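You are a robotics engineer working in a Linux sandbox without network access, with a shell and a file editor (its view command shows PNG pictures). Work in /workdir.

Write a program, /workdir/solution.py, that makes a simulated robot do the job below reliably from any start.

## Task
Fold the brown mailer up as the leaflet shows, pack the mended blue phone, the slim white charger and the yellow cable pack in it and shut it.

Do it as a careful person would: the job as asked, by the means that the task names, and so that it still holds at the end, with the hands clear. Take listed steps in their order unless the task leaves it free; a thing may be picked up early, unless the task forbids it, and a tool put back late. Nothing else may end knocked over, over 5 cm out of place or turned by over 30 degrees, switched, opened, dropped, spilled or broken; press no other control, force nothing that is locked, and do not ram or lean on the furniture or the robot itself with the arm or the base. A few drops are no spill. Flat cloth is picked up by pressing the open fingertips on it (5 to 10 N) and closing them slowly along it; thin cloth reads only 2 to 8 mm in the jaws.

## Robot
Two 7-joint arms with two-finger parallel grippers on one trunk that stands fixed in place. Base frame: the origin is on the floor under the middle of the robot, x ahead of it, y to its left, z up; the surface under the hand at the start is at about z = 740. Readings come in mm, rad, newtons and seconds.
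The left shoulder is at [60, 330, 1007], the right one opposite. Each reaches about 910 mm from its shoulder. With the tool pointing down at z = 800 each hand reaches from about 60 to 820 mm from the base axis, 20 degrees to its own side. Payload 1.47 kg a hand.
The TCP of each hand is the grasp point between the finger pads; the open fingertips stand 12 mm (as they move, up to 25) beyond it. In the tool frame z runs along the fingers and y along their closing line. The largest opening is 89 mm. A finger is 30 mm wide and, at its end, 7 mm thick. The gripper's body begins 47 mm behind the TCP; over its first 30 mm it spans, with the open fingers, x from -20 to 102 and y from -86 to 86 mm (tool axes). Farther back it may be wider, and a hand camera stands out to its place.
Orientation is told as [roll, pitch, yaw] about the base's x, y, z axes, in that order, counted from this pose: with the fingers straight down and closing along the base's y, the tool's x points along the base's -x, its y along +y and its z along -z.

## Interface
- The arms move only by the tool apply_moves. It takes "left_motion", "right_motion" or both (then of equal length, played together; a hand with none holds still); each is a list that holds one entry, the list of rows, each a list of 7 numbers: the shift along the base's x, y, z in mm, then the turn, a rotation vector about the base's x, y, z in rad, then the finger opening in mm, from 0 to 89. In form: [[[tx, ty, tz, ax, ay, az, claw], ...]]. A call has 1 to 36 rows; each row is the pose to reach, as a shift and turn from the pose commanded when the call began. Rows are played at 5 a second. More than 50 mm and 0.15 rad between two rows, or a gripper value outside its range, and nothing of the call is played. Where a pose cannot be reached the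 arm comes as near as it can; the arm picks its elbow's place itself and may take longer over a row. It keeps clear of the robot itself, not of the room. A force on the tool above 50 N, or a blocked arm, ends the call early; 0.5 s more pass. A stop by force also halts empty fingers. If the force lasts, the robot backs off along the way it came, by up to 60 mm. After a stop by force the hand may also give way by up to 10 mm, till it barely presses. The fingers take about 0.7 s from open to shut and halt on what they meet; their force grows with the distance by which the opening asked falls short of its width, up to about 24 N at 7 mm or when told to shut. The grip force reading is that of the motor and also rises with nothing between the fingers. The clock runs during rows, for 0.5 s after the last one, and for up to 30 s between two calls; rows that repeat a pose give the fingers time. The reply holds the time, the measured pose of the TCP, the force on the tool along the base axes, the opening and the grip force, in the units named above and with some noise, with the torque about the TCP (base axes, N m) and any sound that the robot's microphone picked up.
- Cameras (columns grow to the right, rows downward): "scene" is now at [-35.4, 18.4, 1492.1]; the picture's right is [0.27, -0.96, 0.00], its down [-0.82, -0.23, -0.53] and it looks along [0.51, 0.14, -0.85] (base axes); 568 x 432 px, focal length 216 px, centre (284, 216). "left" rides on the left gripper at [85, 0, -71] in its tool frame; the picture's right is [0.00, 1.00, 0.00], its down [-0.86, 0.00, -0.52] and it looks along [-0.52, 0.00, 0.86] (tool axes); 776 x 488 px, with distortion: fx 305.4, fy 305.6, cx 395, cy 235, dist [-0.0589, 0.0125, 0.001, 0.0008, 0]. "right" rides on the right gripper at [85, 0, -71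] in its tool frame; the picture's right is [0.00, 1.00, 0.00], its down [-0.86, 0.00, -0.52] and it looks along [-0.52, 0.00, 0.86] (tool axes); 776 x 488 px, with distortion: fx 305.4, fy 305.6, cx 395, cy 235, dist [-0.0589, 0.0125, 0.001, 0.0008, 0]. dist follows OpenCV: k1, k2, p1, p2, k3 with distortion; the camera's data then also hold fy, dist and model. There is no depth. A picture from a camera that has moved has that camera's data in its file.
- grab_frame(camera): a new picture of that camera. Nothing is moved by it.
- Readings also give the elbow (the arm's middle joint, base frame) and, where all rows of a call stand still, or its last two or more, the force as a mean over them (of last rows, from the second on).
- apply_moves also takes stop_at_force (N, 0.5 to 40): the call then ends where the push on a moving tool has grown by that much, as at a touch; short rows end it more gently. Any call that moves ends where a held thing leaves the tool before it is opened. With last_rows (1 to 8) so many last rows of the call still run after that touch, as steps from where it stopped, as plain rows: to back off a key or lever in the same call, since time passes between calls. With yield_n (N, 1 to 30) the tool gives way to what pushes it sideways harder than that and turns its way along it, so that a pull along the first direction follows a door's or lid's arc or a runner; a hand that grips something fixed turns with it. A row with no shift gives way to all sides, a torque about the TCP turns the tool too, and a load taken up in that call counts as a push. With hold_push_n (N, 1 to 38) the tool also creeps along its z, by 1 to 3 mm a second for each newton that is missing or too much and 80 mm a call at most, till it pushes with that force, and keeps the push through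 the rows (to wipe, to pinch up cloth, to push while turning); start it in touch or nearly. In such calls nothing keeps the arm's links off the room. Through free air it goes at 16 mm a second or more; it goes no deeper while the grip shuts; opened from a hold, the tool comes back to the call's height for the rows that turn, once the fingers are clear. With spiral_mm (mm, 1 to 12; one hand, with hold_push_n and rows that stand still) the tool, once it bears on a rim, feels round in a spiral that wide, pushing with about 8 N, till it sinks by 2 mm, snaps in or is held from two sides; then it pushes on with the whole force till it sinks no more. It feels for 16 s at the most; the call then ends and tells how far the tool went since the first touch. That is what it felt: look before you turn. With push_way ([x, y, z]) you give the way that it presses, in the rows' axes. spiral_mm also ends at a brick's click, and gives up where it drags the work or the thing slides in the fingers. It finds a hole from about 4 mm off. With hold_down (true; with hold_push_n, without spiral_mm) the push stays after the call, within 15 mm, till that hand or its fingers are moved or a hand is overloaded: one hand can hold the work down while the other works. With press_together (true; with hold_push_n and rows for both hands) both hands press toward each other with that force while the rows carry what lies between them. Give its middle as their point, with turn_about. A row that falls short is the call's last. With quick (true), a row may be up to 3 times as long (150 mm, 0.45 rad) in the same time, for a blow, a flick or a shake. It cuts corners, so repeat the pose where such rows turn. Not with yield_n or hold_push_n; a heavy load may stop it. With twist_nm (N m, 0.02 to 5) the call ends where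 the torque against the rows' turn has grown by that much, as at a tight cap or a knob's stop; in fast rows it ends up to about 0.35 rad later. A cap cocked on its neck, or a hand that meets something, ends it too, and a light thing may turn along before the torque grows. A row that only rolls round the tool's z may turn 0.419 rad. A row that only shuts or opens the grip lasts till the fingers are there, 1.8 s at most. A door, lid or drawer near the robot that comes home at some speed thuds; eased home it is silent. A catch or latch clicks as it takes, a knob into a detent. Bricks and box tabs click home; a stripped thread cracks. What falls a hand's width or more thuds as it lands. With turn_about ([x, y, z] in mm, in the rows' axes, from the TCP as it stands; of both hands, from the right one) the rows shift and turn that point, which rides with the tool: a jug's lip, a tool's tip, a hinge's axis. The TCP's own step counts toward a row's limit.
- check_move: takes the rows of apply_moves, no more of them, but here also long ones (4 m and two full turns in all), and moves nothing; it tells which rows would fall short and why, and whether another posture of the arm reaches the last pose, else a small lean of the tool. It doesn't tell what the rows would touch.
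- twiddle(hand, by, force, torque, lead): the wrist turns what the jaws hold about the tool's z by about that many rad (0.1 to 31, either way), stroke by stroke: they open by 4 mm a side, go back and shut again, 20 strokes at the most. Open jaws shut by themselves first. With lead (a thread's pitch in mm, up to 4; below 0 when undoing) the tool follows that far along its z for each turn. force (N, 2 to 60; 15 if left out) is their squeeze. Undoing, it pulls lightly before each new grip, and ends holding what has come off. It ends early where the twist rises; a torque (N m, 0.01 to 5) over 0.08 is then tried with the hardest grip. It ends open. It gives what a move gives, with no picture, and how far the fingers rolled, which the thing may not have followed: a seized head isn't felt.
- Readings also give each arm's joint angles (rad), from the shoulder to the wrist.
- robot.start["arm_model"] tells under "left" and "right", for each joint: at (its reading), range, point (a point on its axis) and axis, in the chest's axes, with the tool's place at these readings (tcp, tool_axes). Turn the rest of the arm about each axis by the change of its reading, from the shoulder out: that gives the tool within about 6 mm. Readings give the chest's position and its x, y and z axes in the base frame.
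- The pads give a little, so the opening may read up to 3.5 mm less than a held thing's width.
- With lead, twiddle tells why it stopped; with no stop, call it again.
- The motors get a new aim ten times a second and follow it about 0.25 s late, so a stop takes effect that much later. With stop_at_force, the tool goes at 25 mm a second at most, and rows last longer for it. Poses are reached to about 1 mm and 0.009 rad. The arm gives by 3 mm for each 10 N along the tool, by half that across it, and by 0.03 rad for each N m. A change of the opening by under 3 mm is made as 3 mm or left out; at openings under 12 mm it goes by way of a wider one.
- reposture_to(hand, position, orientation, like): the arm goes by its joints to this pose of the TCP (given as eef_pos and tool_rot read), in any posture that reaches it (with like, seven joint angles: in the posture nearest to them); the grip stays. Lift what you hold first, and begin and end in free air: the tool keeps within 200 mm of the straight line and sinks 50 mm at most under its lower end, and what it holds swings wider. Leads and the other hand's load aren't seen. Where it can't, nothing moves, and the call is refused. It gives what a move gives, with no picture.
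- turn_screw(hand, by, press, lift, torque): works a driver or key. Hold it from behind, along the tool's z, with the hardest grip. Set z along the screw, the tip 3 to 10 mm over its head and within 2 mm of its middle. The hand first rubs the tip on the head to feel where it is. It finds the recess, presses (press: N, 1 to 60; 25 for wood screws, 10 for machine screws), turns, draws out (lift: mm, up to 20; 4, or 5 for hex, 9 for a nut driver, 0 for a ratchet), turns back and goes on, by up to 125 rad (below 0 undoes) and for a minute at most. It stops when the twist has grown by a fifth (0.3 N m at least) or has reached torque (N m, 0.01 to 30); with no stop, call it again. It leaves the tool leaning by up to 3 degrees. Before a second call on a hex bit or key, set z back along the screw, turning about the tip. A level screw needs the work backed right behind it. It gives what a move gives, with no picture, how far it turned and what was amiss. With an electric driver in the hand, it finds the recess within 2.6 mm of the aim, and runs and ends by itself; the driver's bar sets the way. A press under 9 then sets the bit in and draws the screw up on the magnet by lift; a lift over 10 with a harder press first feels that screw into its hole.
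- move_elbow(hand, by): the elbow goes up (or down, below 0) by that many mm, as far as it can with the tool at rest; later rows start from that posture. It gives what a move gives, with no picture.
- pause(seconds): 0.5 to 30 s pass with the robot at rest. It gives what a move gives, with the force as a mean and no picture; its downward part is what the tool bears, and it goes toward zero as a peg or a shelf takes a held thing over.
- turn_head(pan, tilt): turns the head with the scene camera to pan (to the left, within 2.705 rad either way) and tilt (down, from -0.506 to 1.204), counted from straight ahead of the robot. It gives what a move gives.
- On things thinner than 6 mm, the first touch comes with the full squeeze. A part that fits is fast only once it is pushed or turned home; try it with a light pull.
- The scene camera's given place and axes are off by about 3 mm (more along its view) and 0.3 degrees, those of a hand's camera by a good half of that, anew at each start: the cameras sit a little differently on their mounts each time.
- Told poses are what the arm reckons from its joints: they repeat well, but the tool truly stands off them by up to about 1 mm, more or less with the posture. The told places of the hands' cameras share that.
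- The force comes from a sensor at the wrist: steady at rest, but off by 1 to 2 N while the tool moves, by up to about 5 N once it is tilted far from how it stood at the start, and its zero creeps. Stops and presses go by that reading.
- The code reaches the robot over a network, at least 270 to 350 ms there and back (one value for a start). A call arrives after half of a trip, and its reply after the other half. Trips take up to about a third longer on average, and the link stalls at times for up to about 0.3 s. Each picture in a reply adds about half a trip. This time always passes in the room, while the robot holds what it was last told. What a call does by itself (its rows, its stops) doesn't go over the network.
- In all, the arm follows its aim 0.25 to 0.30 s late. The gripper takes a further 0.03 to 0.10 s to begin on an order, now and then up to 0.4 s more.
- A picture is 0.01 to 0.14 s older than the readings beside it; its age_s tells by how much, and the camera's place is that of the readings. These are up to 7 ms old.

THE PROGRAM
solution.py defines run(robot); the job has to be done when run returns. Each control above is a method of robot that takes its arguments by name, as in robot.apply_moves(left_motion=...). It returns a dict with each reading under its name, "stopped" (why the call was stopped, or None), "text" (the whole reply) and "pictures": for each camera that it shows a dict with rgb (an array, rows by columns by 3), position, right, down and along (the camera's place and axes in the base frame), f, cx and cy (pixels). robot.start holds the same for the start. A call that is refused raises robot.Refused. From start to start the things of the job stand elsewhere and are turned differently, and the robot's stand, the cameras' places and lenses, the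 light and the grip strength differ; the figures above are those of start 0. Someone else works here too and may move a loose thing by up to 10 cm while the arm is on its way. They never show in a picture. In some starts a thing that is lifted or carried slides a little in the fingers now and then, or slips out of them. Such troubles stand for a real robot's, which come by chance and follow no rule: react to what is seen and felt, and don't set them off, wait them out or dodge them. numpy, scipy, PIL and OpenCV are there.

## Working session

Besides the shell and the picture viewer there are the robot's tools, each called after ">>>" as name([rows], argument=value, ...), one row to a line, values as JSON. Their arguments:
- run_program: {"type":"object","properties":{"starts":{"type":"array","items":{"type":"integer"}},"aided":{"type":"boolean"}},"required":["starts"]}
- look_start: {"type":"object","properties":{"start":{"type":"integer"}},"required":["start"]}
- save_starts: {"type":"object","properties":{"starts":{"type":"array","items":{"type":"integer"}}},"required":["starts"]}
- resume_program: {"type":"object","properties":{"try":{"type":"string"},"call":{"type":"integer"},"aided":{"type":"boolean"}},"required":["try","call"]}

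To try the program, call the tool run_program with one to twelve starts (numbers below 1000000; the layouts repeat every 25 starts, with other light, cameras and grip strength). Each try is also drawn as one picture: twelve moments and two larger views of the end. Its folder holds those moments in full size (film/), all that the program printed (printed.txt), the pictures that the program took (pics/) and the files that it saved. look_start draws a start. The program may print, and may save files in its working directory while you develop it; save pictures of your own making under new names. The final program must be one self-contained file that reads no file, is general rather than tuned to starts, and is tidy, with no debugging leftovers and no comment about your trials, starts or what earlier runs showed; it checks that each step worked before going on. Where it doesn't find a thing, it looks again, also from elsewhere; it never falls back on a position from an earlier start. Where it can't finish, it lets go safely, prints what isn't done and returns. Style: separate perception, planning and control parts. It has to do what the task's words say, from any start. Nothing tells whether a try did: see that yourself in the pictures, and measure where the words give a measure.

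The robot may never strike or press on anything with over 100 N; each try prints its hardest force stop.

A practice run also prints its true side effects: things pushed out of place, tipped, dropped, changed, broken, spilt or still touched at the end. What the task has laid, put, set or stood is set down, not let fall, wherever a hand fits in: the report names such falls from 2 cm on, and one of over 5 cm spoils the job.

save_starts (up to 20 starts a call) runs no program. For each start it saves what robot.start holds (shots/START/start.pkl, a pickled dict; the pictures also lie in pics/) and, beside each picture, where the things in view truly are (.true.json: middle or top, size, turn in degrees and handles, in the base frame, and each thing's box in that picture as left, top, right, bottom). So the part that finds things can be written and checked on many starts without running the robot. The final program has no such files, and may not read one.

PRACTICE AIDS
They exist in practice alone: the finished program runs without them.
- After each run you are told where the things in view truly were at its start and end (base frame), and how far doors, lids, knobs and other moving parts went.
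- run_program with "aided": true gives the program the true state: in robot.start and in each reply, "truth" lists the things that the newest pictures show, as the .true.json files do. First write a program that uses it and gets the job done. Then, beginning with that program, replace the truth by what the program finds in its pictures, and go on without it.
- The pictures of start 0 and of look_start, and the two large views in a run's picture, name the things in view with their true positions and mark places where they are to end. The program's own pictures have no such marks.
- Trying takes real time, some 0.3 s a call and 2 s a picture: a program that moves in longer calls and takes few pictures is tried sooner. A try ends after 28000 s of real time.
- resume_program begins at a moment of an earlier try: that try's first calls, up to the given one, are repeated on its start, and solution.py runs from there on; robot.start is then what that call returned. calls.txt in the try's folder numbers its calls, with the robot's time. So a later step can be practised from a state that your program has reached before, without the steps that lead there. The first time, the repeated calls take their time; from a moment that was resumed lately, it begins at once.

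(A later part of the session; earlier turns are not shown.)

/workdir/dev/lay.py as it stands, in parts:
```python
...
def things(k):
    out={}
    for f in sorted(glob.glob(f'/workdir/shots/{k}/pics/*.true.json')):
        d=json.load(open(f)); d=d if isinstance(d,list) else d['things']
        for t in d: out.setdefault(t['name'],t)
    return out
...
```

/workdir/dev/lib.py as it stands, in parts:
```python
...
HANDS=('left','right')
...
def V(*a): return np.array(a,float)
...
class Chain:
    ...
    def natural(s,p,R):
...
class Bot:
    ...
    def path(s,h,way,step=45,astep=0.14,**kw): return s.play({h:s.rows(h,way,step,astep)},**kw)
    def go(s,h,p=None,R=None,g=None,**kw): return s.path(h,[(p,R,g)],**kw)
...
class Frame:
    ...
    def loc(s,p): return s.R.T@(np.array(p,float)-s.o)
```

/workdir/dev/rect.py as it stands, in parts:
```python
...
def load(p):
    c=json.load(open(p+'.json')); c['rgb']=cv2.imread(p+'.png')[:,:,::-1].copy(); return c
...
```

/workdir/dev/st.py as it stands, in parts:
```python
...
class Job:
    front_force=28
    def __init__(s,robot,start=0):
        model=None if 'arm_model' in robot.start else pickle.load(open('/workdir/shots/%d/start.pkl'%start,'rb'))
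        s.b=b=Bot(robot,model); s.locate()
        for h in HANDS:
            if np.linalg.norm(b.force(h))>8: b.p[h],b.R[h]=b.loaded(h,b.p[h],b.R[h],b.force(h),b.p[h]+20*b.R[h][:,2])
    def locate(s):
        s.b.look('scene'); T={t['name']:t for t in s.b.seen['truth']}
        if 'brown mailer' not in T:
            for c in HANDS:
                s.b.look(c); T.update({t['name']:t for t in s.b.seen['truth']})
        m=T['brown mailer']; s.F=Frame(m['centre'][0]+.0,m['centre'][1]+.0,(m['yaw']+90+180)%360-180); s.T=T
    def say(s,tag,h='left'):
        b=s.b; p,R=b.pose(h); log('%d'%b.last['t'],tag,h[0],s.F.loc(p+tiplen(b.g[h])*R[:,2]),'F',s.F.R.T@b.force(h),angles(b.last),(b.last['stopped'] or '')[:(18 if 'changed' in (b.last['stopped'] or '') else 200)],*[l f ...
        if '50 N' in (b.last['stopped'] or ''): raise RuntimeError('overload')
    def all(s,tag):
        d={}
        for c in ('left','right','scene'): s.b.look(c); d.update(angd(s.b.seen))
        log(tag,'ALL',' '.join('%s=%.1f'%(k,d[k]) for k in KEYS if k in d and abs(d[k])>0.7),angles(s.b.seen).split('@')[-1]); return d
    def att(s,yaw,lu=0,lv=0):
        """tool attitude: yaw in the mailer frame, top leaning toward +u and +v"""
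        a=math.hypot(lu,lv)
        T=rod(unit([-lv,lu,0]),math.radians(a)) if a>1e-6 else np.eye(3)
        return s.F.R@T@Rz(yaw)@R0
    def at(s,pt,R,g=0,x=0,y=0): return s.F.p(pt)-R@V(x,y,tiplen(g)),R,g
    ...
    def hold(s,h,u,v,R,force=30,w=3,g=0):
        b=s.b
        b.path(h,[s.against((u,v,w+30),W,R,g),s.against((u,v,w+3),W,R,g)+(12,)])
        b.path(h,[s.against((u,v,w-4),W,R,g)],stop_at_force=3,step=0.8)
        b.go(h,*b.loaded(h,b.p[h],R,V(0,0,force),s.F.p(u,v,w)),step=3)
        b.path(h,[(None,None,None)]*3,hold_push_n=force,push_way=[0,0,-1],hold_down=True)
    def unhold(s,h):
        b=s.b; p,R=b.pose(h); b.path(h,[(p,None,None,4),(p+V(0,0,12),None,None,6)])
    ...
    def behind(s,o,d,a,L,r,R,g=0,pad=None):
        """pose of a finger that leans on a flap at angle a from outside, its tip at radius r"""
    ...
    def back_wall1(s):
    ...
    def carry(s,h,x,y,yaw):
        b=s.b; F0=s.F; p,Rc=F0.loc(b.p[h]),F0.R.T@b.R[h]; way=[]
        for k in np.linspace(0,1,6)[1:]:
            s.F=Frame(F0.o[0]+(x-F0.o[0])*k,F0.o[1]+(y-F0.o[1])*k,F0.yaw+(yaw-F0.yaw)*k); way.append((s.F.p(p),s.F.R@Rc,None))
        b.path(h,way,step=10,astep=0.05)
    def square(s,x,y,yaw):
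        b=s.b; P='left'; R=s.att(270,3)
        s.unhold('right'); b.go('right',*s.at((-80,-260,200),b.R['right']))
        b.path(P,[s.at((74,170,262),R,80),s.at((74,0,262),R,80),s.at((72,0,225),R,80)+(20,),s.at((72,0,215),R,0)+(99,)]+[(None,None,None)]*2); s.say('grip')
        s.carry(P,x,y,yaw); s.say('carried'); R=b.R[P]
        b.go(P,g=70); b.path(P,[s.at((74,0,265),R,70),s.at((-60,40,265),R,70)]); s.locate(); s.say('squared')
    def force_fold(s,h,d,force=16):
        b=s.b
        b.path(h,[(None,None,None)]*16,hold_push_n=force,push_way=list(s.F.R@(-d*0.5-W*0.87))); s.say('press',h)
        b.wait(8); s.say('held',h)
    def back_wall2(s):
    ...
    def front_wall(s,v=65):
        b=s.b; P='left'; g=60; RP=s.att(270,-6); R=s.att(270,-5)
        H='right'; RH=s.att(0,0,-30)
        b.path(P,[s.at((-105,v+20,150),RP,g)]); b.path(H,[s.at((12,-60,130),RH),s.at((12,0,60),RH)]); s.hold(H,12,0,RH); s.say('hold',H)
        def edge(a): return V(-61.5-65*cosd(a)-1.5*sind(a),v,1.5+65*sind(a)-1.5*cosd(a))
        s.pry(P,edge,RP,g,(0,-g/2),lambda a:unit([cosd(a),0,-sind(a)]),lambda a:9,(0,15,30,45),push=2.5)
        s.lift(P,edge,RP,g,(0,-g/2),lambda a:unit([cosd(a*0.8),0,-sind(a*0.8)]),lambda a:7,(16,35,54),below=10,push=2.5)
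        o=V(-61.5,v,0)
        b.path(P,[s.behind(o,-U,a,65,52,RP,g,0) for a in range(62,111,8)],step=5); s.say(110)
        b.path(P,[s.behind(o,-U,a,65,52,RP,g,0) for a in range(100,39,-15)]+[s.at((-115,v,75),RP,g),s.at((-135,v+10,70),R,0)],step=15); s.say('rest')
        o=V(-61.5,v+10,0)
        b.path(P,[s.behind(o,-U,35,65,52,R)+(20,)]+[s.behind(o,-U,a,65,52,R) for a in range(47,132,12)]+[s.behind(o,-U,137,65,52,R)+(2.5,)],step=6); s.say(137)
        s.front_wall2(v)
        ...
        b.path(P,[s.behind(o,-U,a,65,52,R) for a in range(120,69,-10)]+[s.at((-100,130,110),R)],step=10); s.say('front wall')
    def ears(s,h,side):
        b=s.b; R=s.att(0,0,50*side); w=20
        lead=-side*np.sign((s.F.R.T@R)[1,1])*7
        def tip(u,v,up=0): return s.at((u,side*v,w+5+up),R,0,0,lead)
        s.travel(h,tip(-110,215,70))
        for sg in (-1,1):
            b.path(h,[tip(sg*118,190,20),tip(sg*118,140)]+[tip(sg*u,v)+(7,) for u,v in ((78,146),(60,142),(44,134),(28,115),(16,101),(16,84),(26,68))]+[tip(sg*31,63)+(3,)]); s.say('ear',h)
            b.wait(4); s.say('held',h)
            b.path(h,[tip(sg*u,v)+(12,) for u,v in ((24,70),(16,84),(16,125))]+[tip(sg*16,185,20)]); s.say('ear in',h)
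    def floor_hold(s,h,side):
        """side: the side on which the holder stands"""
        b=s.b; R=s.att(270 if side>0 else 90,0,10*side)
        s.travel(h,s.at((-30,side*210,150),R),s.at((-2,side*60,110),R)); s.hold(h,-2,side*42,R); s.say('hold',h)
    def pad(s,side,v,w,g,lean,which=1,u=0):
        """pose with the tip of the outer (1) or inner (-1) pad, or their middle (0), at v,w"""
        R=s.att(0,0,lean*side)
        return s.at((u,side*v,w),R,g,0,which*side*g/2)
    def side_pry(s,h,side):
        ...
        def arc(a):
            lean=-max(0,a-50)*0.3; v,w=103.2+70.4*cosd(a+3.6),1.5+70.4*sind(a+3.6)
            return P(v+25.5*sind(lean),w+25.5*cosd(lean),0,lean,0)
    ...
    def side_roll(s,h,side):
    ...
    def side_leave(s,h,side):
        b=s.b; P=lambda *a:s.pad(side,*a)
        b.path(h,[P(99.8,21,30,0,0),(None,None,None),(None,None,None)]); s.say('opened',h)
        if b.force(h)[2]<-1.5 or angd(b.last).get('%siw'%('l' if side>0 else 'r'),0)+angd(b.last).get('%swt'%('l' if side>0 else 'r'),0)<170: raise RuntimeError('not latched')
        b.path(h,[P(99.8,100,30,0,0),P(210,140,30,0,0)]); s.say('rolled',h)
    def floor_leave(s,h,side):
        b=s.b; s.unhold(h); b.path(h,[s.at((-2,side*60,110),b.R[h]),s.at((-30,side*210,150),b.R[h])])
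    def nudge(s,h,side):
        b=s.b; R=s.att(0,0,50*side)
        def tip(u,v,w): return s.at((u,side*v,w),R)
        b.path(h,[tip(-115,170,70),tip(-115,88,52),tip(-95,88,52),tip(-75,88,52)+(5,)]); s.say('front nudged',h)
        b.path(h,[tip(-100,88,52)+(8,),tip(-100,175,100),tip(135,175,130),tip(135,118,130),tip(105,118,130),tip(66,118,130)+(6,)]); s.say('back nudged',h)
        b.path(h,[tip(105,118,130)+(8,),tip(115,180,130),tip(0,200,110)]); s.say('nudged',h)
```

```bash
cd /workdir; cat > /tmp/k.py <<'E'
import sys,pickle,os
os.chdir('/tmp')
exec(open('/workdir/dev/lib.py').read()); exec(open('/workdir/dev/st.py').read())
sys.path.insert(0,'/workdir/dev'); from lay import things
st=pickle.load(open('/workdir/shots/0/start.pkl','rb')); C={h:Chain(st,h) for h in HANDS}
xs=[]
for k in range(25):
    m=things(k)['brown mailer']; F=Frame(*m['centre'][:2],(m['yaw']+90+180)%360-180)
    xs.append(int(min(F.p(u,v,0)[0] for u,v in ((-126,156),(-126,-156),(-58,238),(-58,-238)))))
print(xs)
s=Job.__new__(Job)
for X,Y,psi in ((480,290,12),(456,290,-10),(520,290,-10),(456,290,-18),(520,290,-18)):
    s.F=Frame(X,Y,psi); out=[]
    for n,h,(p,R,g) in [('Rhold','right',s.at((12,0,3),s.att(0,0,-30))),('Rhold60','right',s.at((12,0,60),s.att(0,0,-30))),('Rflap','right',s.at((12,-135,3),s.att(0,0,-30))),('pry','left',s.at((-136,65,0),s.att(270,-6),60,0,-30)),('rest','left',s.at((-135,75,70),s.att(270,-5))),
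        ('Lear','left',s.at((-118,190,45),s.att(0,0,50))),('Lear2','left',s.at((118,190,45),s.att(0,0,50))),('Lear3','left',s.at((31,63,25),s.att(0,0,50))),('Lear4','left',s.at((-31,63,25),s.att(0,0,50))),('Lhold','left',s.at((-2,42,3),s.att(270,0,10))),
        ('Rear','right',s.at((118,-140,25),s.att(0,0,-50))),('Rarc','right',s.pad(-1,99,102,0,-11,0)),('Rroll','right',s.pad(-1,105,56,45,0)),('Rout','right',s.pad(-1,215,62,0,50)),
        ('Lpry','left',s.pad(1,245,0,50,4)),('Larc','left',s.pad(1,99,102,0,-11,0)),('Lroll','left',s.pad(1,105,56,45,0)),('Rfloor','right',s.at((-2,-60,110),s.att(90,0,-10)))]:
        q,e=C[h].natural(p,R); w=p-247*R[:,2]; sh=C[h].pt[0]
        out.append('%s %.2f d%d%s'%(n,q[6],np.hypot(*(w-sh)[:2]),' E%.0f'%e if e>2 else ''))
    print(X,Y,psi,' | '.join(out))
E
python3 /tmp/k.py
```

```text
[254, 218, 300, 270, 407, 284, 326, 294, 194, 312, 270, 263, 216, 190, 182, 232, 296, 285, 257, 240, 245, 162, 259, 358, 220]
480 290 12 Rhold -2.81 d672 | Rhold60 -2.77 d672 | Rflap -2.91 d605 | pry 1.86 d275 | rest 1.79 d249 | Lear 1.96 d393 | Lear2 2.32 d587 | Lear3 2.17 d457 | Lear4 2.07 d398 | Lhold 1.40 d402 | Rear 2.84 d679 | Rarc -2.45 d717 E2 | Rroll -2.46 d694 | Rout 2.59 d548 | Lpry 2.78 d418 | Larc -2.80 d410 | Lroll -3.01 d405 | Rfloor 2.18 d677
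456 290 -10 Rhold -2.33 d618 | Rhold60 -2.30 d618 | Rflap -2.73 d503 | pry 1.13 d279 | rest 1.12 d260 | Lear 1.94 d510 | Lear2 2.32 d669 | Lear3 2.14 d523 | Lear4 2.05 d473 | Lhold 1.06 d412 | Rear 2.59 d519 | Rarc -1.98 d692 | Rroll -2.01 d660 | Rout 2.22 d381 | Lpry 2.49 d479 | Larc 3.09 d404 | Lroll 2.87 d412 | Rfloor 2.65 d637
520 290 -10 Rhold -2.37 d660 | Rhold60 -2.34 d660 | Rflap -2.73 d551 | pry 1.18 d342 | rest 1.17 d322 | Lear 2.03 d556 | Lear2 2.64 d725 E13 | Lear3 2.25 d581 | Lear4 2.14 d530 | Lhold 1.12 d476 | Rear 2.84 d576 | Rarc -2.10 d730 E20 | Rroll -2.09 d699 | Rout 2.34 d436 | Lpry 2.55 d538 | Larc 2.95 d468 | Lroll 2.88 d476 | Rfloor 2.58 d677
456 290 -18 Rhold -2.09 d609 | Rhold60 -2.07 d609 | Rflap -2.42 d483 | pry 0.90 d295 | rest 0.91 d280 | Lear 1.93 d553 | Lear2 2.35 d699 | Lear3 2.13 d550 | Lear4 2.04 d504 | Lhold 0.96 d424 | Rear 2.53 d473 | Rarc -1.84 d690 | Rroll -1.86 d656 | Rout 2.06 d343 | Lpry 2.40 d506 | Larc 2.97 d410 | Lroll 2.74 d423 | Rfloor 2.82 d632
520 290 -18 Rhold -2.16 d649 | Rhold60 -2.14 d649 | Rflap -2.48 d528 | pry 0.97 d358 | rest 0.96 d342 | Lear 2.02 d602 | Lear2 2.55 d758 E57 | Lear3 2.23 d610 | Lear4 2.13 d562 | Lhold 1.01 d487 | Rear 2.78 d529 | Rarc -1.95 d727 E17 | Rroll -1.93 d694 | Rout 2.13 d394 | Lpry 2.45 d565 | Larc 2.79 d474 | Lroll 2.75 d487 | Rfloor 2.75 d670
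```

```bash
cd /workdir; python3 - <<'E'
s=open('dev/st.py').read()
a=s.index("        b.path(P,[s.behind(o,-U,a,65,52,RP,g,0) for a in range(100,39,-15)]"); e=s.index("    def ears(")
s=s[:a]+'''        b.path(P,[s.behind(o,-U,a,65,52,RP,g,0) for a in range(100,39,-15)]+[s.at((-115,v,75),RP,g),s.at((-125,v,85),R,0)],step=15); s.say('rest')
    def front_wall2(s,v=-40):
        b=s.b; P,H='left','right'; R=s.att(270,-5); RH=s.att(0,0,-30); o=V(-61.5,v,0)
        s.unhold(H); b.path(H,[s.at((12,-25,48),RH),s.at((12,-135,45),RH)]); s.hold(H,12,-135,RH,35); s.say('hold',H)
        b.path(P,[s.at((-135,v,75),R),s.behind(o,-U,35,65,52,R)+(20,)]+[s.behind(o,-U,a,65,52,R)+(6,) for a in range(47,132,12)]+[s.behind(o,-U,137,65,52,R)+(2.5,)]); s.say(137)
        s.force_fold(P,-U,18)
        b.path(P,[s.behind(o,-U,a,65,52,R) for a in range(140,69,-10)]+[s.at((-100,v,110),R),s.at((-100,130,110),R)+(45,)],step=10); s.say('front wall')
'''+s[e:]
s=s.replace("raise RuntimeError('overload')","""raise RuntimeError('overload')
        for t in b.last.get('truth',[]):
            if t['name']=='brown mailer' and s.fixed and (np.hypot(*s.F.loc(t['centre'])[:2])>5 or abs((t['yaw']+90-s.F.yaw+180)%360-180)>2.5): raise RuntimeError('moved')""")
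s=s.replace("    front_force=28\n","    fixed=True\n").replace("s.T=T\n","s.T=T; s.fixed=True\n").replace("b=s.b; F0=s.F; p,Rc","s.fixed=False; b=s.b; F0=s.F; p,Rc")
s=s.replace("lean=-max(0,a-50)*0.3;","lean=-max(0,a-50)*0.1;")
open('dev/st.py','w').write(s)
E
cat > dev/x.py <<'E'
def run(robot):
    s=Job(robot); b=s.b; F=s.F; X=max(480,F.o[0]-80)
    s.back_wall1(); s.back_wall2(); s.square(X+8,290,4); s.front_wall(); s.front_wall2(); s.all('walls'); s.locate()
    s.ears('left',1)
    s.floor_hold('left',1); s.unhold('right'); b.go('right',*s.at((0,-200,100),b.R['right']))
    s.locate(); s.ears('right',-1); s.nudge('right',-1); s.all('nudged'); s.locate()
    s.side_pry('right',-1); s.side_roll('right',-1); s.all('right side')
    s.floor_leave('left',1); s.carry('right',480,175,-24); s.say('carried','right'); s.side_leave('right',-1); s.locate(); s.all('moved')
    s.floor_hold('right',-1); s.locate(); s.side_pry('left',1); s.side_roll('left',1); s.side_leave('left',1); s.floor_leave('right',-1); s.all('left side')
E
./mk
```

```text
(no output)
```

>>> run_program(starts=[0,4], aided=true)

```text
start 0: the program crashed; ended at 365 s after 128 calls; force stops 1, the hardest at 50 N; side effects: mailer is still touched; mailer right inner is still touched; picture: runs/045_start0/film.png
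truly, at the start (base frame, mm): brown mailer middle [423.0, 274.0, 741.0], turned -108.0 degrees; mended blue phone middle [585.0, -119.0, 754.0], turned 172.0 degrees; brown mailer inside top [427.0, 273.0, 743.0], turned -108.0 degrees; slim white charger middle [491.0, -106.0, 754.0], turned 172.0 degrees; yellow cable pack middle [406.0, -95.0, 754.0], turned 82.0 degrees; small job board middle [486.0, -106.0, 759.0], turned 82.0 degrees; brown mailer back wall middle [513.0, 246.0, 741.0], turned to -0.0 degrees (shut 90.0, open 0.0); brown mailer lid middle [601.0, 218.0, 741.0], turned to -0.0 degrees (shut 90.0, open 0.0); brown mailer right back ear middle [474.0, 125.0, 741.0], turned to 0.0 degrees (shut 90.0, open 0.0); brown mailer left back ear middle [550.0, 368.0, 741.0], turned to 0.0 degrees (shut 90.0, open 0.0); brown mailer right outer wall middle [383.0, 144.0, 741.0], turned to 0.0 degrees (shut 90.0, open 0.0); brown mailer left outer wall middle [464.0, 404.0, 741.0], turned to 0.0 degrees (shut 90.0, open 0.0); brown mailer front wall middle [334.0, 302.0, 741.0], turned to 0.0 degrees (shut 90.0, open 0.0); brown mailer right inner wall middle [361.0, 77.0, 741.0], turned to 0.0 degrees (shut 90.0, open 0.0); brown mailer right lid wing middle [567.0, 107.0, 741.0], turned to 0.0 degrees (shut 90.0, open 0.0); brown mailer left lid wing middle [637.0, 329.0, 741.0], turned to 0.0 degrees (shut 90.0, open 0.0)
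truly, at the end (base frame, mm): brown mailer middle [483.0, 292.0, 741.0], turned -87.0 degrees; mended blue phone middle [585.0, -119.0, 754.0], turned 172.0 degrees; brown mailer inside top [487.0, 292.0, 743.0], turned -87.0 degrees; slim white charger middle [491.0, -106.0, 754.0], turned 172.0 degrees; yellow cable pack middle [406.0, -95.0, 754.0], turned 82.0 degrees; brown mailer right inner wall middle [491.0, 141.0, 830.0], turned to 12.2 degrees (shut 90.0, open 0.0); brown mailer right wall top middle [491.0, 147.0, 796.0], turned to 17.7 degrees (shut 90.0, open 0.0); brown mailer left front ear middle [443.0, 389.0, 774.0], turned to 90.4 degrees (shut 90.0, open 0.0); brown mailer left back ear middle [513.0, 394.0, 774.0], turned to 89.3 degrees (shut 90.0, open 0.0); brown mailer right lid wing middle [555.0, 179.0, 867.0], turned to 1.3 degrees (shut 90.0, open 0.0); brown mailer front wall middle [421.0, 288.0, 774.0], turned to 88.0 degrees (shut 90.0, open 0.0); brown mailer back wall middle [546.0, 295.0, 774.0], turned to 87.6 degrees (shut 90.0, open 0.0); brown mailer right outer wall middle [490.0, 168.0, 767.0], turned to 51.5 degrees (shut 90.0, open 0.0); brown mailer right front ear middle [454.0, 190.0, 774.0], turned to 89.6 degrees (shut 90.0, open 0.0); brown mailer left outer wall middle [476.0, 427.0, 742.0], turned to 0.6 degrees (shut 90.0, open 0.0); brown mailer right back ear middle [524.0, 193.0, 774.0], turned to 89.5 degrees (shut 90.0, open 0.0)
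truly, parts that move: brown mailer back wall turns from 90 (shut) to 0 (open) degrees: -0 at the start, -0 to 147.9 on the way, 87.6 at the end; brown mailer lid turns from 90 (shut) to 0 (open) degrees: -0 at the start, -1.8 to 14.4 on the way, 0.9 at the end; brown mailer right back ear turns from 90 (shut) to 0 (open) degrees: 0 at the start, -27.8 to 152.9 on the way, 89.5 at the end; brown mailer left back ear turns from 90 (shut) to 0 (open) degrees: 0 at the start, -27.8 to 153.8 on the way, 89.3 at the end; brown mailer right outer wall turns from 90 (shut) to 0 (open) degrees: 0 at the start, -0.2 to 87.6 on the way, 51.5 at the end; brown mailer left outer wall turns from 90 (shut) to 0 (open) degrees: 0 at the start, 0 to 1.2 on the way, 0.6 at the end; brown mailer front wall turns from 90 (shut) to 0 (open) degrees: 0 at the start, 0 to 147.4 on the way, 88 at the end; brown mailer right inner wall turns from 90 (shut) to 0 (open) degrees: 0 at the start, -0.5 to 38.5 on the way, 12.2 at the end
!! 365.1 ol passed its limit at 50 N (the readings are from after the stop); the commanded pose is now the measured one
Traceback (most recent call last):
  File "solution.py", line 363, in run
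    s.side_pry('right',-1); s.side_roll('right',-1); s.all('right side')
    ~~~~~~~~~~^^^^^^^^^^^^
  File "solution.py", line 330, in side_pry
    b.wait(3); b.path(h,[arc(a) for a in (76,66,56)]+[(None,None,40),(None,None,None),P(150,150,40,10,0)],step=12); s.say('let go',h)
                                                                                                                    ~~~~~^^^^^^^^^^^^
  File "solution.py", line 163, in say
    if '50 N' in (b.last['stopped'] or ''): raise RuntimeError('overload')
                                            ^^^^^^^^^^^^^^^^^^^^^^^^^^^^^^
RuntimeError: overload

start 4: the program crashed; ended at 155 s after 55 calls; force stops 0; side effects: mailer front is still touched; picture: runs/045_start4/film.png
truly, at the start (base frame, mm): brown mailer middle [588.0, 164.0, 741.0], turned -65.0 degrees; mended blue phone middle [445.0, -210.0, 754.0], turned 0.0 degrees; brown mailer inside top [591.0, 166.0, 743.0], turned -65.0 degrees; slim white charger middle [540.0, -210.0, 754.0], turned 0.0 degrees; yellow cable pack middle [625.0, -210.0, 754.0], turned -90.0 degrees; brown mailer front wall middle [502.0, 125.0, 741.0], turned to 0.0 degrees (shut 90.0, open 0.0); brown mailer left front ear middle [451.0, 242.0, 741.0], turned to -0.0 degrees (shut 90.0, open 0.0); brown mailer right front ear middle [556.0, 10.0, 741.0], turned to -0.0 degrees (shut 90.0, open 0.0); brown mailer left outer wall middle [531.0, 288.0, 741.0], turned to 0.0 degrees (shut 90.0, open 0.0); brown mailer left wall top middle [516.0, 320.0, 741.0], turned to 0.0 degrees (shut 90.0, open 0.0); small job board middle [545.0, -210.0, 759.0], turned -90.0 degrees; brown mailer right outer wall middle [644.0, 40.0, 741.0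], turned to 0.0 degrees (shut 90.0, open 0.0); brown mailer left inner wall middle [502.0, 353.0, 741.0], turned to 0.0 degrees (shut 90.0, open 0.0); brown mailer back wall middle [673.0, 203.0, 741.0], turned to -0.0 degrees (shut 90.0, open 0.0); brown mailer right wall top middle [659.0, 8.0, 741.0], turned to 0.0 degrees (shut 90.0, open 0.0); brown mailer left back ear middle [619.0, 319.0, 741.0], turned to 0.0 degrees (shut 90.0, open 0.0)
truly, at the end (base frame, mm): brown mailer middle [522.0, 291.0, 742.0], turned -87.0 degrees; mended blue phone middle [445.0, -210.0, 754.0], turned 0.0 degrees; brown mailer inside top [526.0, 291.0, 743.0], turned -87.0 degrees; slim white charger middle [540.0, -210.0, 754.0], turned 0.0 degrees; yellow cable pack middle [625.0, -210.0, 754.0], turned -90.0 degrees; brown mailer right lid wing middle [600.0, 179.0, 867.0], turned to 0.0 degrees (shut 90.0, open 0.0); brown mailer left front ear middle [422.0, 414.0, 742.0], turned to 0.3 degrees (shut 90.0, open 0.0); brown mailer front wall middle [428.0, 286.0, 742.0], turned to -0.0 degrees (shut 90.0, open 0.0); brown mailer right back ear middle [599.0, 168.0, 772.0], turned to -12.6 degrees (shut 90.0, open 0.0); brown mailer right outer wall middle [529.0, 155.0, 742.0], turned to 0.0 degrees (shut 90.0, open 0.0); brown mailer left outer wall middle [514.0, 427.0, 742.0], turned to 0.0 degrees (shut 90.0, open 0.0); brown mailer right wall top middle [531.0, 120.0, 742.0], turned to -0.5 degrees (shut 90.0, open 0.0); brown mailer lid middle [593.0, 295.0, 866.0], turned to 0.8 degrees (shut 90.0, open 0.0); brown mailer right inner wall middle [533.0, 84.0, 742.0], turned to 0.6 degrees (shut 90.0, open 0.0); brown mailer left wall top middle [513.0, 463.0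, 742.0], turned to -0.0 degrees (shut 90.0, open 0.0); brown mailer back wall middle [586.0, 295.0, 774.0], turned to 84.9 degrees (shut 90.0, open 0.0)
truly, parts that move: brown mailer front wall turns from 90 (shut) to 0 (open) degrees: 0 at the start, 0 to 0.2 on the way, -0 at the end; brown mailer left front ear turns from 90 (shut) to 0 (open) degrees: -0 at the start, -0 to 0.3 on the way, 0.3 at the end; brown mailer right front ear turns from 90 (shut) to 0 (open) degrees: -0 at the start, -0 to -0 on the way, 0 at the end; brown mailer left outer wall turns from 90 (shut) to 0 (open) degrees: 0 at the start, 0 to 0.2 on the way, 0 at the end; brown mailer left wall top turns from 90 (shut) to 0 (open) degrees: 0 at the start, 0 to 0 on the way, -0 at the end; brown mailer right outer wall turns from 90 (shut) to 0 (open) degrees: 0 at the start, -0.3 to 0.1 on the way, 0 at the end; brown mailer left inner wall turns from 90 (shut) to 0 (open) degrees: 0 at the start, 0 to 0 on the way, -0 at the end; brown mailer back wall turns from 90 (shut) to 0 (open) degrees: -0 at the start, -0 to 148.1 on the way, 84.9 at the end
!! 135.8 s far as the arm can: row 7 (row 7: joint 7 at its end (1 is at the shoulder); short by 31.0 mm and 0.035 rad)
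!! 136.9 s far as the arm can: row 1 (row 1: joint 7 at its end (1 is at the shoulder); short by 40.0 mm and 0.017 rad)
!! 142.2  far as the arm can: row 22 (row 22: joint 7 at its end (1 is at the shoulder); short by 3.0 mm and 0.017 rad)
!! 143.5 as far as the arm can: row 2 (row 2: joint 7 at its end (1 is at the shoulder); short by 4.0 mm and 0.017 rad)
Traceback (most recent call last):
  File "solution.py", line 359, in run
    s.back_wall1(); s.back_wall2(); s.square(X+8,290,4); s.front_wall(); s.front_wall2(); s.all('walls'); s.locate()
                                                         ~~~~~~~~~~~~^^
  File "solution.py", line 288, in front_wall
    s.pry(P,edge,RP,g,(0,-g/2),lambda a:unit([cosd(a),0,-sind(a)]),lambda a:9,(0,15,30,45),push=2.5)
    ~~~~~^^^^^^^^^^^^^^^^^^^^^^^^^^^^^^^^^^^^^^^^^^^^^^^^^^^^^^^^^^^^^^^^^^^^^^^^^^^^^^^^^^^^^^^^^^^
  File "solution.py", line 208, in pry
    s.follow(h,edge,way,force,stops,push)
    ~~~~~~~~^^^^^^^^^^^^^^^^^^^^^^^^^^^^^
  File "solution.py", line 193, in follow
    b.path(h,[(None,None,None)]*8,hold_push_n=force(stops[0]),push_way=list(s.F.R@way(stops[0]))); s.say('edge',h)
                                                                                                   ~~~~~^^^^^^^^^^
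  File "solution.py", line 165, in say
    if t['name']=='brown mailer' and s.fixed and (np.hypot(*s.F.loc(t['centre'])[:2])>5 or abs((t['yaw']+90-s.F.yaw+180)%360-180)>2.5): raise RuntimeError('moved')
                                                                                                                                        ^^^^^^^^^^^^^^^^^^^^^^^^^^^
RuntimeError: moved
```

```bash
cd /workdir; ./lg 045_start0 24 230 | sed 's/[lr]lw=[0-9.]* //g; s/lid=[01][0-9.]* //' | grep -vE '^[0-9]* (ear|held|follow|table|pressed|edge) '
```

```text
120 carried l [ 71.6  -1.7 214.8] F [-0.8 -0.1 -0.1] bw=84.8 lbe=-12.5 rbe=-12.5 tf=1.2 @482,291,742 y4 t0 
124 squared l [-54.4  38.7 265.8] F [-0.3 -0.2  0.1] bw=85.0 lbe=-12.5 tf=1.2 @482,291,741 y4 t0 
138 hold r [11.3 -0.4  3.1] F [ 0.9 -0.3 30.2] bw=84.9 lbe=-12.5 rbe=-12.5 @482,291,741 y4 t0 
155 free l [-95.   64.2  56.4] F [-0.4  0.4 -0.1] fw=16.7 bw=84.9 lbe=-12.5 rbe=-12.5 @482,291,741 y3 t0 
168 110 l [-16.9  65.   54.2] F [-3.6 -0.   3.1] fw=104.9 bw=84.9 lbe=-12.5 rbe=-12.5 @483,292,741 y3 t0 
172 rest l [-124.7   65.5   84.1] F [-0.9 -0.   0. ] fw=52.2 bw=84.9 lbe=-12.5 rbe=-12.4 @483,292,741 y3 t0 
187 hold r [  12.7 -135.4    3.1] F [-0.6 -0.9 35.9] fw=52.1 bw=83.8 rbe=-12.4 rwt=0.9 @483,291,742 y3 t0 
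194 137 l [-32.2 -39.7  37.6] F [-3.9  1.1  1.8] fw=134.2 bw=83.8 rbe=-12.4 rwt=0.9 @483,291,741 y3 t0 
198 press l [-24.9 -39.8  29.3] F [-7.9  0.2 12.2] fw=145.3 bw=83.8 lfe=-18.5 rfe=-18.5 rbe=-12.4 rwt=0.9 @483,291,741 y3 t0 
214 front wall l [-101.   128.7  109.6] F [-0.3  0.3  0.1] fw=87.6 bw=83.8 lfe=-11.7 rfe=-11.7 rbe=-12.4 rwt=1.0 @483,291,741 y3 t0 
walls ALL fw=87.6 bw=83.8 lfe=-11.7 rfe=-11.7 rbe=-12.4 rwt=1.0 483,291,741 y3 t0
263 hold l [-1.2 41.5  5. ] F [-3.7  0.6 32. ] fw=80.7 bw=79.7 lfe=90.5 rfe=-11.7 lbe=89.4 rbe=-12.4 rwt=1.0 @483,291,741 y3 t0 
305 front nudged r [-75.5 -88.   51.1] F [1.5 2.3 0.2] fw=92.2 bw=79.7 lfe=90.5 rfe=89.7 lbe=89.3 rbe=89.6 rwt=0.9 @483,291,741 y3 t0 
311 back nudged r [  68.1 -118.5  129.1] F [ 5.9  2.2 -0.7] fw=88.1 bw=92.2 lfe=90.5 rfe=89.7 lbe=89.3 rbe=89.6 @483,291,741 y3 t0 
314 nudged r [   0.5 -199.3  109.4] F [2.9 1.9 0.3] fw=88.1 bw=88.0 lfe=90.5 lbe=89.3 rwt=0.9 @483,291,741 y3 t0 
nudged ALL fw=88.1 bw=88.0 lfe=90.5 lbe=89.3 rwt=0.9 483,291,741 y3 t0
338 free r [  -0.2 -206.8   63.3] F [-0.2  0.3 -0.2] fw=88.1 bw=87.9 lfe=90.4 rfe=89.7 lbe=89.3 rbe=89.5 rwt=8.1 riw=9.0 @484,292,741 y3 t0 
349 upright r [   0.3 -173.7   36.1] F [ 0.1 -1.8  1.2] fw=88.1 bw=87.9 lfe=90.4 rfe=89.7 lbe=89.3 rbe=89.5 row=5.6 rwt=38.1 riw=33.4 @484,292,741 y3 t0 
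351 gripped r [  -0.4 -171.6   37. ] F [1.1 2.6 0.4] fw=88.1 bw=87.9 lfe=90.4 rfe=89.7 lbe=89.3 rbe=89.5 row=7.7 rwt=42.8 riw=38.5 @484,292,741 y3 t0 
2.7
353 30 r [  -0.4 -160.3   65.2] F [ 0.9  3.  -3.2] fw=88.1 bw=87.9 lfe=90.4 rfe=89.7 lbe=89.3 rbe=89.5 row=33.9 rwt=27.8 riw=27.7 @484,292,741 y3 t0 
356 60 r [  -0.2 -133.8   89.2] F [-0.6  1.8 -7. ] fw=88.1 bw=87.9 lfe=90.4 rfe=89.7 lbe=89.3 rbe=89.5 row=62.3 rwt=14.8 riw=13.1 @484,291,742 y3 t0 
358 86 r [  -0.2 -102.8   96.9] F [ 0.2 -1.7 -6.9] fw=88.1 bw=87.8 lfe=90.4 rfe=89.7 lbe=89.3 rbe=89.5 low=1.2 row=87.2 rwt=6.2 @484,291,743 y3 t1 
365 let go r [   0.4 -136.2   90.2] F [0.2 0.1 0. ] fw=88.0 bw=87.6 lfe=90.4 rfe=89.6 lbe=89.3 rbe=89.5 row=51.6 rwt=17.6 riw=12.2 @483,292,741 y3 t0 stopped in row 7 (left hand): the force on the tool passed its limit at 
```

```bash
cd /workdir; ls; ls dev; cat mk lg; wc -l dev/*.py; cat dev/lib.py
```

```text
__pycache__
dev
lg
mk
pics
runs
shots
solution.py
start0
base.py
e1.py
kin.py
lay.py
lib.py
mont.py
rect.py
st.py
tops.py
x.py
#!/bin/bash
cd /workdir; cat dev/lib.py dev/st.py ${1:-dev/x.py} > solution.py; python3 -m py_compile solution.py
#!/bin/bash
# lg run [from] : show log
cd /workdir; f=$(find runs/$1* -name log.txt | head -1); cut -c1-${3:-170} $f | tail -n +${2:-1}
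   23 dev/base.py
   19 dev/e1.py
   37 dev/kin.py
   13 dev/lay.py
  143 dev/lib.py
   15 dev/mont.py
   15 dev/rect.py
  213 dev/st.py
   15 dev/tops.py
    9 dev/x.py
  502 total
import math, pickle
import numpy as np, cv2
from scipy.spatial.transform import Rotation as Rot
HANDS=('left','right')
R0=np.diag([-1.0,1.0,-1.0])
TABLE=740.0
def rpy2R(rpy): return Rot.from_euler('xyz',rpy).as_matrix()@R0
def R2rpy(R): return Rot.from_matrix(R@R0.T).as_euler('xyz')
def rod(a,t):
    K=np.array([[0,-a[2],a[1]],[a[2],0,-a[0]],[-a[1],a[0],0]])
    return np.eye(3)+np.sin(t)*K+(1-np.cos(t))*K@K
def Rx(d): return rod((1,0,0),math.radians(d))
def Ry(d): return rod((0,1,0),math.radians(d))
def Rz(d): return rod((0,0,1),math.radians(d))
def rotvec(R): return Rot.from_matrix(R).as_rotvec()
def V(*a): return np.array(a,float)
def sind(a): return math.sin(math.radians(a))
def cosd(a): return math.cos(math.radians(a))
class Chain:
    def __init__(s,start,hand):
        m=start['arm_model'][hand]
        C=np.array(start['chest axes'],float).T; c=np.array(start['chest position'],float)
        s.q0=np.array(m['at']); s.lim=np.array(m['range'])
        s.pt=np.array(m['point'])@C.T+c; s.ax=np.array(m['axis'])@C.T
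        s.ax/=np.linalg.norm(s.ax,axis=1)[:,None]
        s.tcp=C@np.array(m['tcp'])+c
        s.R=Rot.from_matrix(C@np.array(m['tool_axes']).T).as_matrix()
        s.side=1 if hand=='left' else -1
    def fk(s,q):
        R=np.eye(3); t=np.zeros(3); P=[];A=[]
        for i in range(7):
            P.append(R@s.pt[i]+t); A.append(R@s.ax[i])
            Ri=rod(s.ax[i],q[i]-s.q0[i])
            t=R@(s.pt[i]-Ri@s.pt[i])+t; R=R@Ri
        return R@s.tcp+t,R@s.R,np.array(P),np.array(A)
    def ik(s,p,R,q,iters=60,wrap=False):
        q=np.array(q,float)
        for _ in range(iters):
            pp,RR,P,A=s.fk(q)
            e=np.r_[(p-pp)/300,rotvec(R@RR.T)]
            if np.abs(e).max()<1e-3: break
            J=np.r_[np.cross(A,pp-P).T/300,A.T]
            dq=J.T@np.linalg.solve(J@J.T+1e-3*np.eye(6),e)
            q=q+dq*min(1,0.4/max(np.abs(dq).max(),1e-9))
            q7=(q[6]+np.pi)%(2*np.pi)-np.pi
            q=np.clip(q,s.lim[:,0]+0.05,s.lim[:,1]-0.05)
            if wrap: q[6]=q7
        pp,RR,P,A=s.fk(q)
        return q,np.linalg.norm(p-pp)+300*np.linalg.norm(rotvec(R@RR.T))
    def natural(s,p,R):
        w=p-247*R[:,2]; az=math.atan2(w[1]-s.pt[0][1],w[0]-s.pt[0][0])
        best=None
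        for sw in (0,0.4,-0.4,0.8):
            q=V(-s.side*az+sw,0.3,-sw,1.7,0,1.3,0)
            RR=s.fk(q)[1]; q[6]=np.dot(rotvec(R@RR.T),s.fk(q)[3][6])
            q,e=s.ik(p,R,q,wrap=True)
            c=e+abs(sw)*0.5+20*max(0,abs(q[6])-2.85)
            if best is None or c<best[0]: best=(c,q,e)
            if c<1: break
        return best[1],best[2]
def tiplen(g):
    return float(np.interp(g,[0,10,20,30,45,60,75,89],[24.3,24.8,25,24.8,23.5,21,17.2,12]))
class Bot:
    def __init__(s,robot,model=None):
        s.r=robot; s.last=robot.start; s.p={};s.R={}
        s.chain={h:Chain(model or robot.start,h) for h in HANDS}
        s.g={h:min(89.,robot.start[h+'_finger_gap']) for h in HANDS}
        for h in HANDS: s.sync(h)
    def pose(s,h): return np.array(s.last[h+'_eef_pos'],float),rpy2R(s.last[h+'_tool_rot'])
    def force(s,h): return np.array(s.last[h+'_contact_force'],float)
    def loaded(s,h,p,R,F,at):
        pp,RR,P,A=s.chain[h].fk(s.last[h+'_joint angles'])
        J=np.r_[np.cross(A,p-P).T,A.T]; F=np.array(F,float); w=np.r_[F,np.cross(at-p,F)]
        d=J@(V(0.7,0.9,1.15,1.1,1.0,1.35,2)*1e-6*(J.T@w)); z=R[:,2]
        d[:3]+=0.18*F+0.11*z*(z@F); d[3:]+=0.027e-3*w[3:]
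        return p-d[:3],Rot.from_rotvec(-d[3:]).as_matrix()@R
    def sync(s,h): s.p[h],s.R[h]=s.pose(h)
    def rows(s,h,way,step=45,astep=0.14):
        p,R,g=s.p[h],s.R[h],s.g[h]; out=[]
        for w in way:
            p2,R2,g2=w[:3]
            p2=p if p2 is None else np.array(p2,float); R2=R if R2 is None else R2; g2=g if g2 is None else g2
            rv=rotvec(R2@R.T); st=w[3] if len(w)>3 else step
            n=max(1,int(np.ceil(max(np.linalg.norm(p2-p)/st,np.linalg.norm(rv)/astep))))
            for i in range(1,n+1): out.append((p+(p2-p)*i/n,Rot.from_rotvec(rv*i/n).as_matrix()@R,g+(g2-g)*i/n))
            p,R,g=p2,R2,g2
        return out
    def play(s,rows,**kw):
        n=max(len(r) for r in rows.values())
        rows={h:r+[r[-1]]*(n-len(r)) for h,r in rows.items()}
        i=0
        while i<n:
            j=min(n,i+36)
            for h,r in rows.items():
                for k in range(i+1,j):
                    if np.linalg.norm(rotvec(r[k][1]@s.R[h].T))>2.9: j=k; break
            args={h+'_motion':[[[float(v) for v in (*(p-s.p[h]),*rotvec(R@s.R[h].T),min(89,max(0,g)))] for p,R,g in r[i:j]]] for h,r in rows.items()}
            s.last=s.r.apply_moves(**args,**kw)
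            odd=[l for l in s.last['text'].split('\n') if 'reach' in l or 'short' in l or 'passed' in l]
            if odd: print('!!',s.last['t'],odd[0][-110:])
            for h,r in rows.items():
                line=[(s.p[h],s.R[h],s.g[h])]+r[i:j]
                s.p[h],s.R[h],s.g[h]=r[j-1]
                p=s.pose(h)[0]
                if s.last['stopped'] and 'row\'s line' in s.last['stopped']:
                    best=None
                    for a,c in zip(line,line[1:]):
                        d=c[0]-a[0]; t=np.clip((p-a[0])@d/max(d@d,1e-9),-20 if a is line[0] else 0,1); q=a[0]+t*d
                        if best is None or np.linalg.norm(q-p)<best[0]: best=(np.linalg.norm(q-p),q,a,c,max(t,0))
                    _,s.p[h],a,c,t=best
                    s.R[h]=Rot.from_rotvec(t*rotvec(c[1]@a[1].T)).as_matrix()@a[1]; s.g[h]=c[2]
                elif s.last['stopped'] or odd or 'yield_n' in kw: s.sync(h)
                elif 'hold_push_n' in kw: s.p[h]=s.loaded(h,p,s.R[h],s.force(h),p+20*s.R[h][:,2])[0]
                elif np.linalg.norm(s.force(h))<2.5:
                    d=p-s.p[h]; n_=np.linalg.norm(d)
                    if n_>1.0: s.p[h]=s.p[h]+d*(1-0.5/n_)
            if s.last['stopped'] or odd: break
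            i=j
        return s.last
    def path(s,h,way,step=45,astep=0.14,**kw): return s.play({h:s.rows(h,way,step,astep)},**kw)
    def go(s,h,p=None,R=None,g=None,**kw): return s.path(h,[(p,R,g)],**kw)
    def rep(s,h,p,R):
        p=np.array(p,float); q,e=s.chain[h].natural(p,R)
        if e>3: print('no ik',h,e)
        s.last=s.r.reposture_to(hand=h,position=[float(v) for v in p],orientation=[float(v) for v in R2rpy(R)],like=[float(v) for v in q])
        s.p[h],s.R[h]=p,R
        return s.last
    def wait(s,t=0.5): s.last=s.r.pause(seconds=t); return s.last
    def look(s,c):
        s.seen=s.r.grab_frame(camera=c); return s.seen['pictures'][c]
def extra(r):
    return [l for l in r['text'].split('\n') if not (l.startswith(('t:','left_','right_','chest','head','taken')) or 'joints allow' in l)]
KEYS=['fw','bw','lfe','rfe','lbe','rbe','low','lwt','liw','row','rwt','riw','lid','llw','rlw','tf']
def angd(r):
    return {(''.join(w[0] for w in t['name'].split()[2:]) if t['name']!='brown mailer lid' else 'lid'):t['now'] for t in r.get('truth',[]) if 'now' in t and t['name'].startswith('brown')}
def angles(r):
    d=angd(r)
    return ' '.join('%s=%.1f'%(k,d[k]) for k in KEYS if k in d and abs(d[k])>0.7)+' '+' '.join('@%d,%d,%d y%d t%d'%(*t['centre'],t['yaw']+90,t['tilt']) for t in r.get('truth',[]) if t['name']=='brown mailer')
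np.set_printoptions(suppress=True,precision=1)
class Frame:
    def __init__(s,x,y,yaw): s.o=V(x,y,TABLE); s.R=Rz(yaw); s.yaw=yaw
    def p(s,*a): return s.o+s.R@np.array(a[0] if len(a)==1 else a,float)
    def loc(s,p): return s.R.T@(np.array(p,float)-s.o)
```

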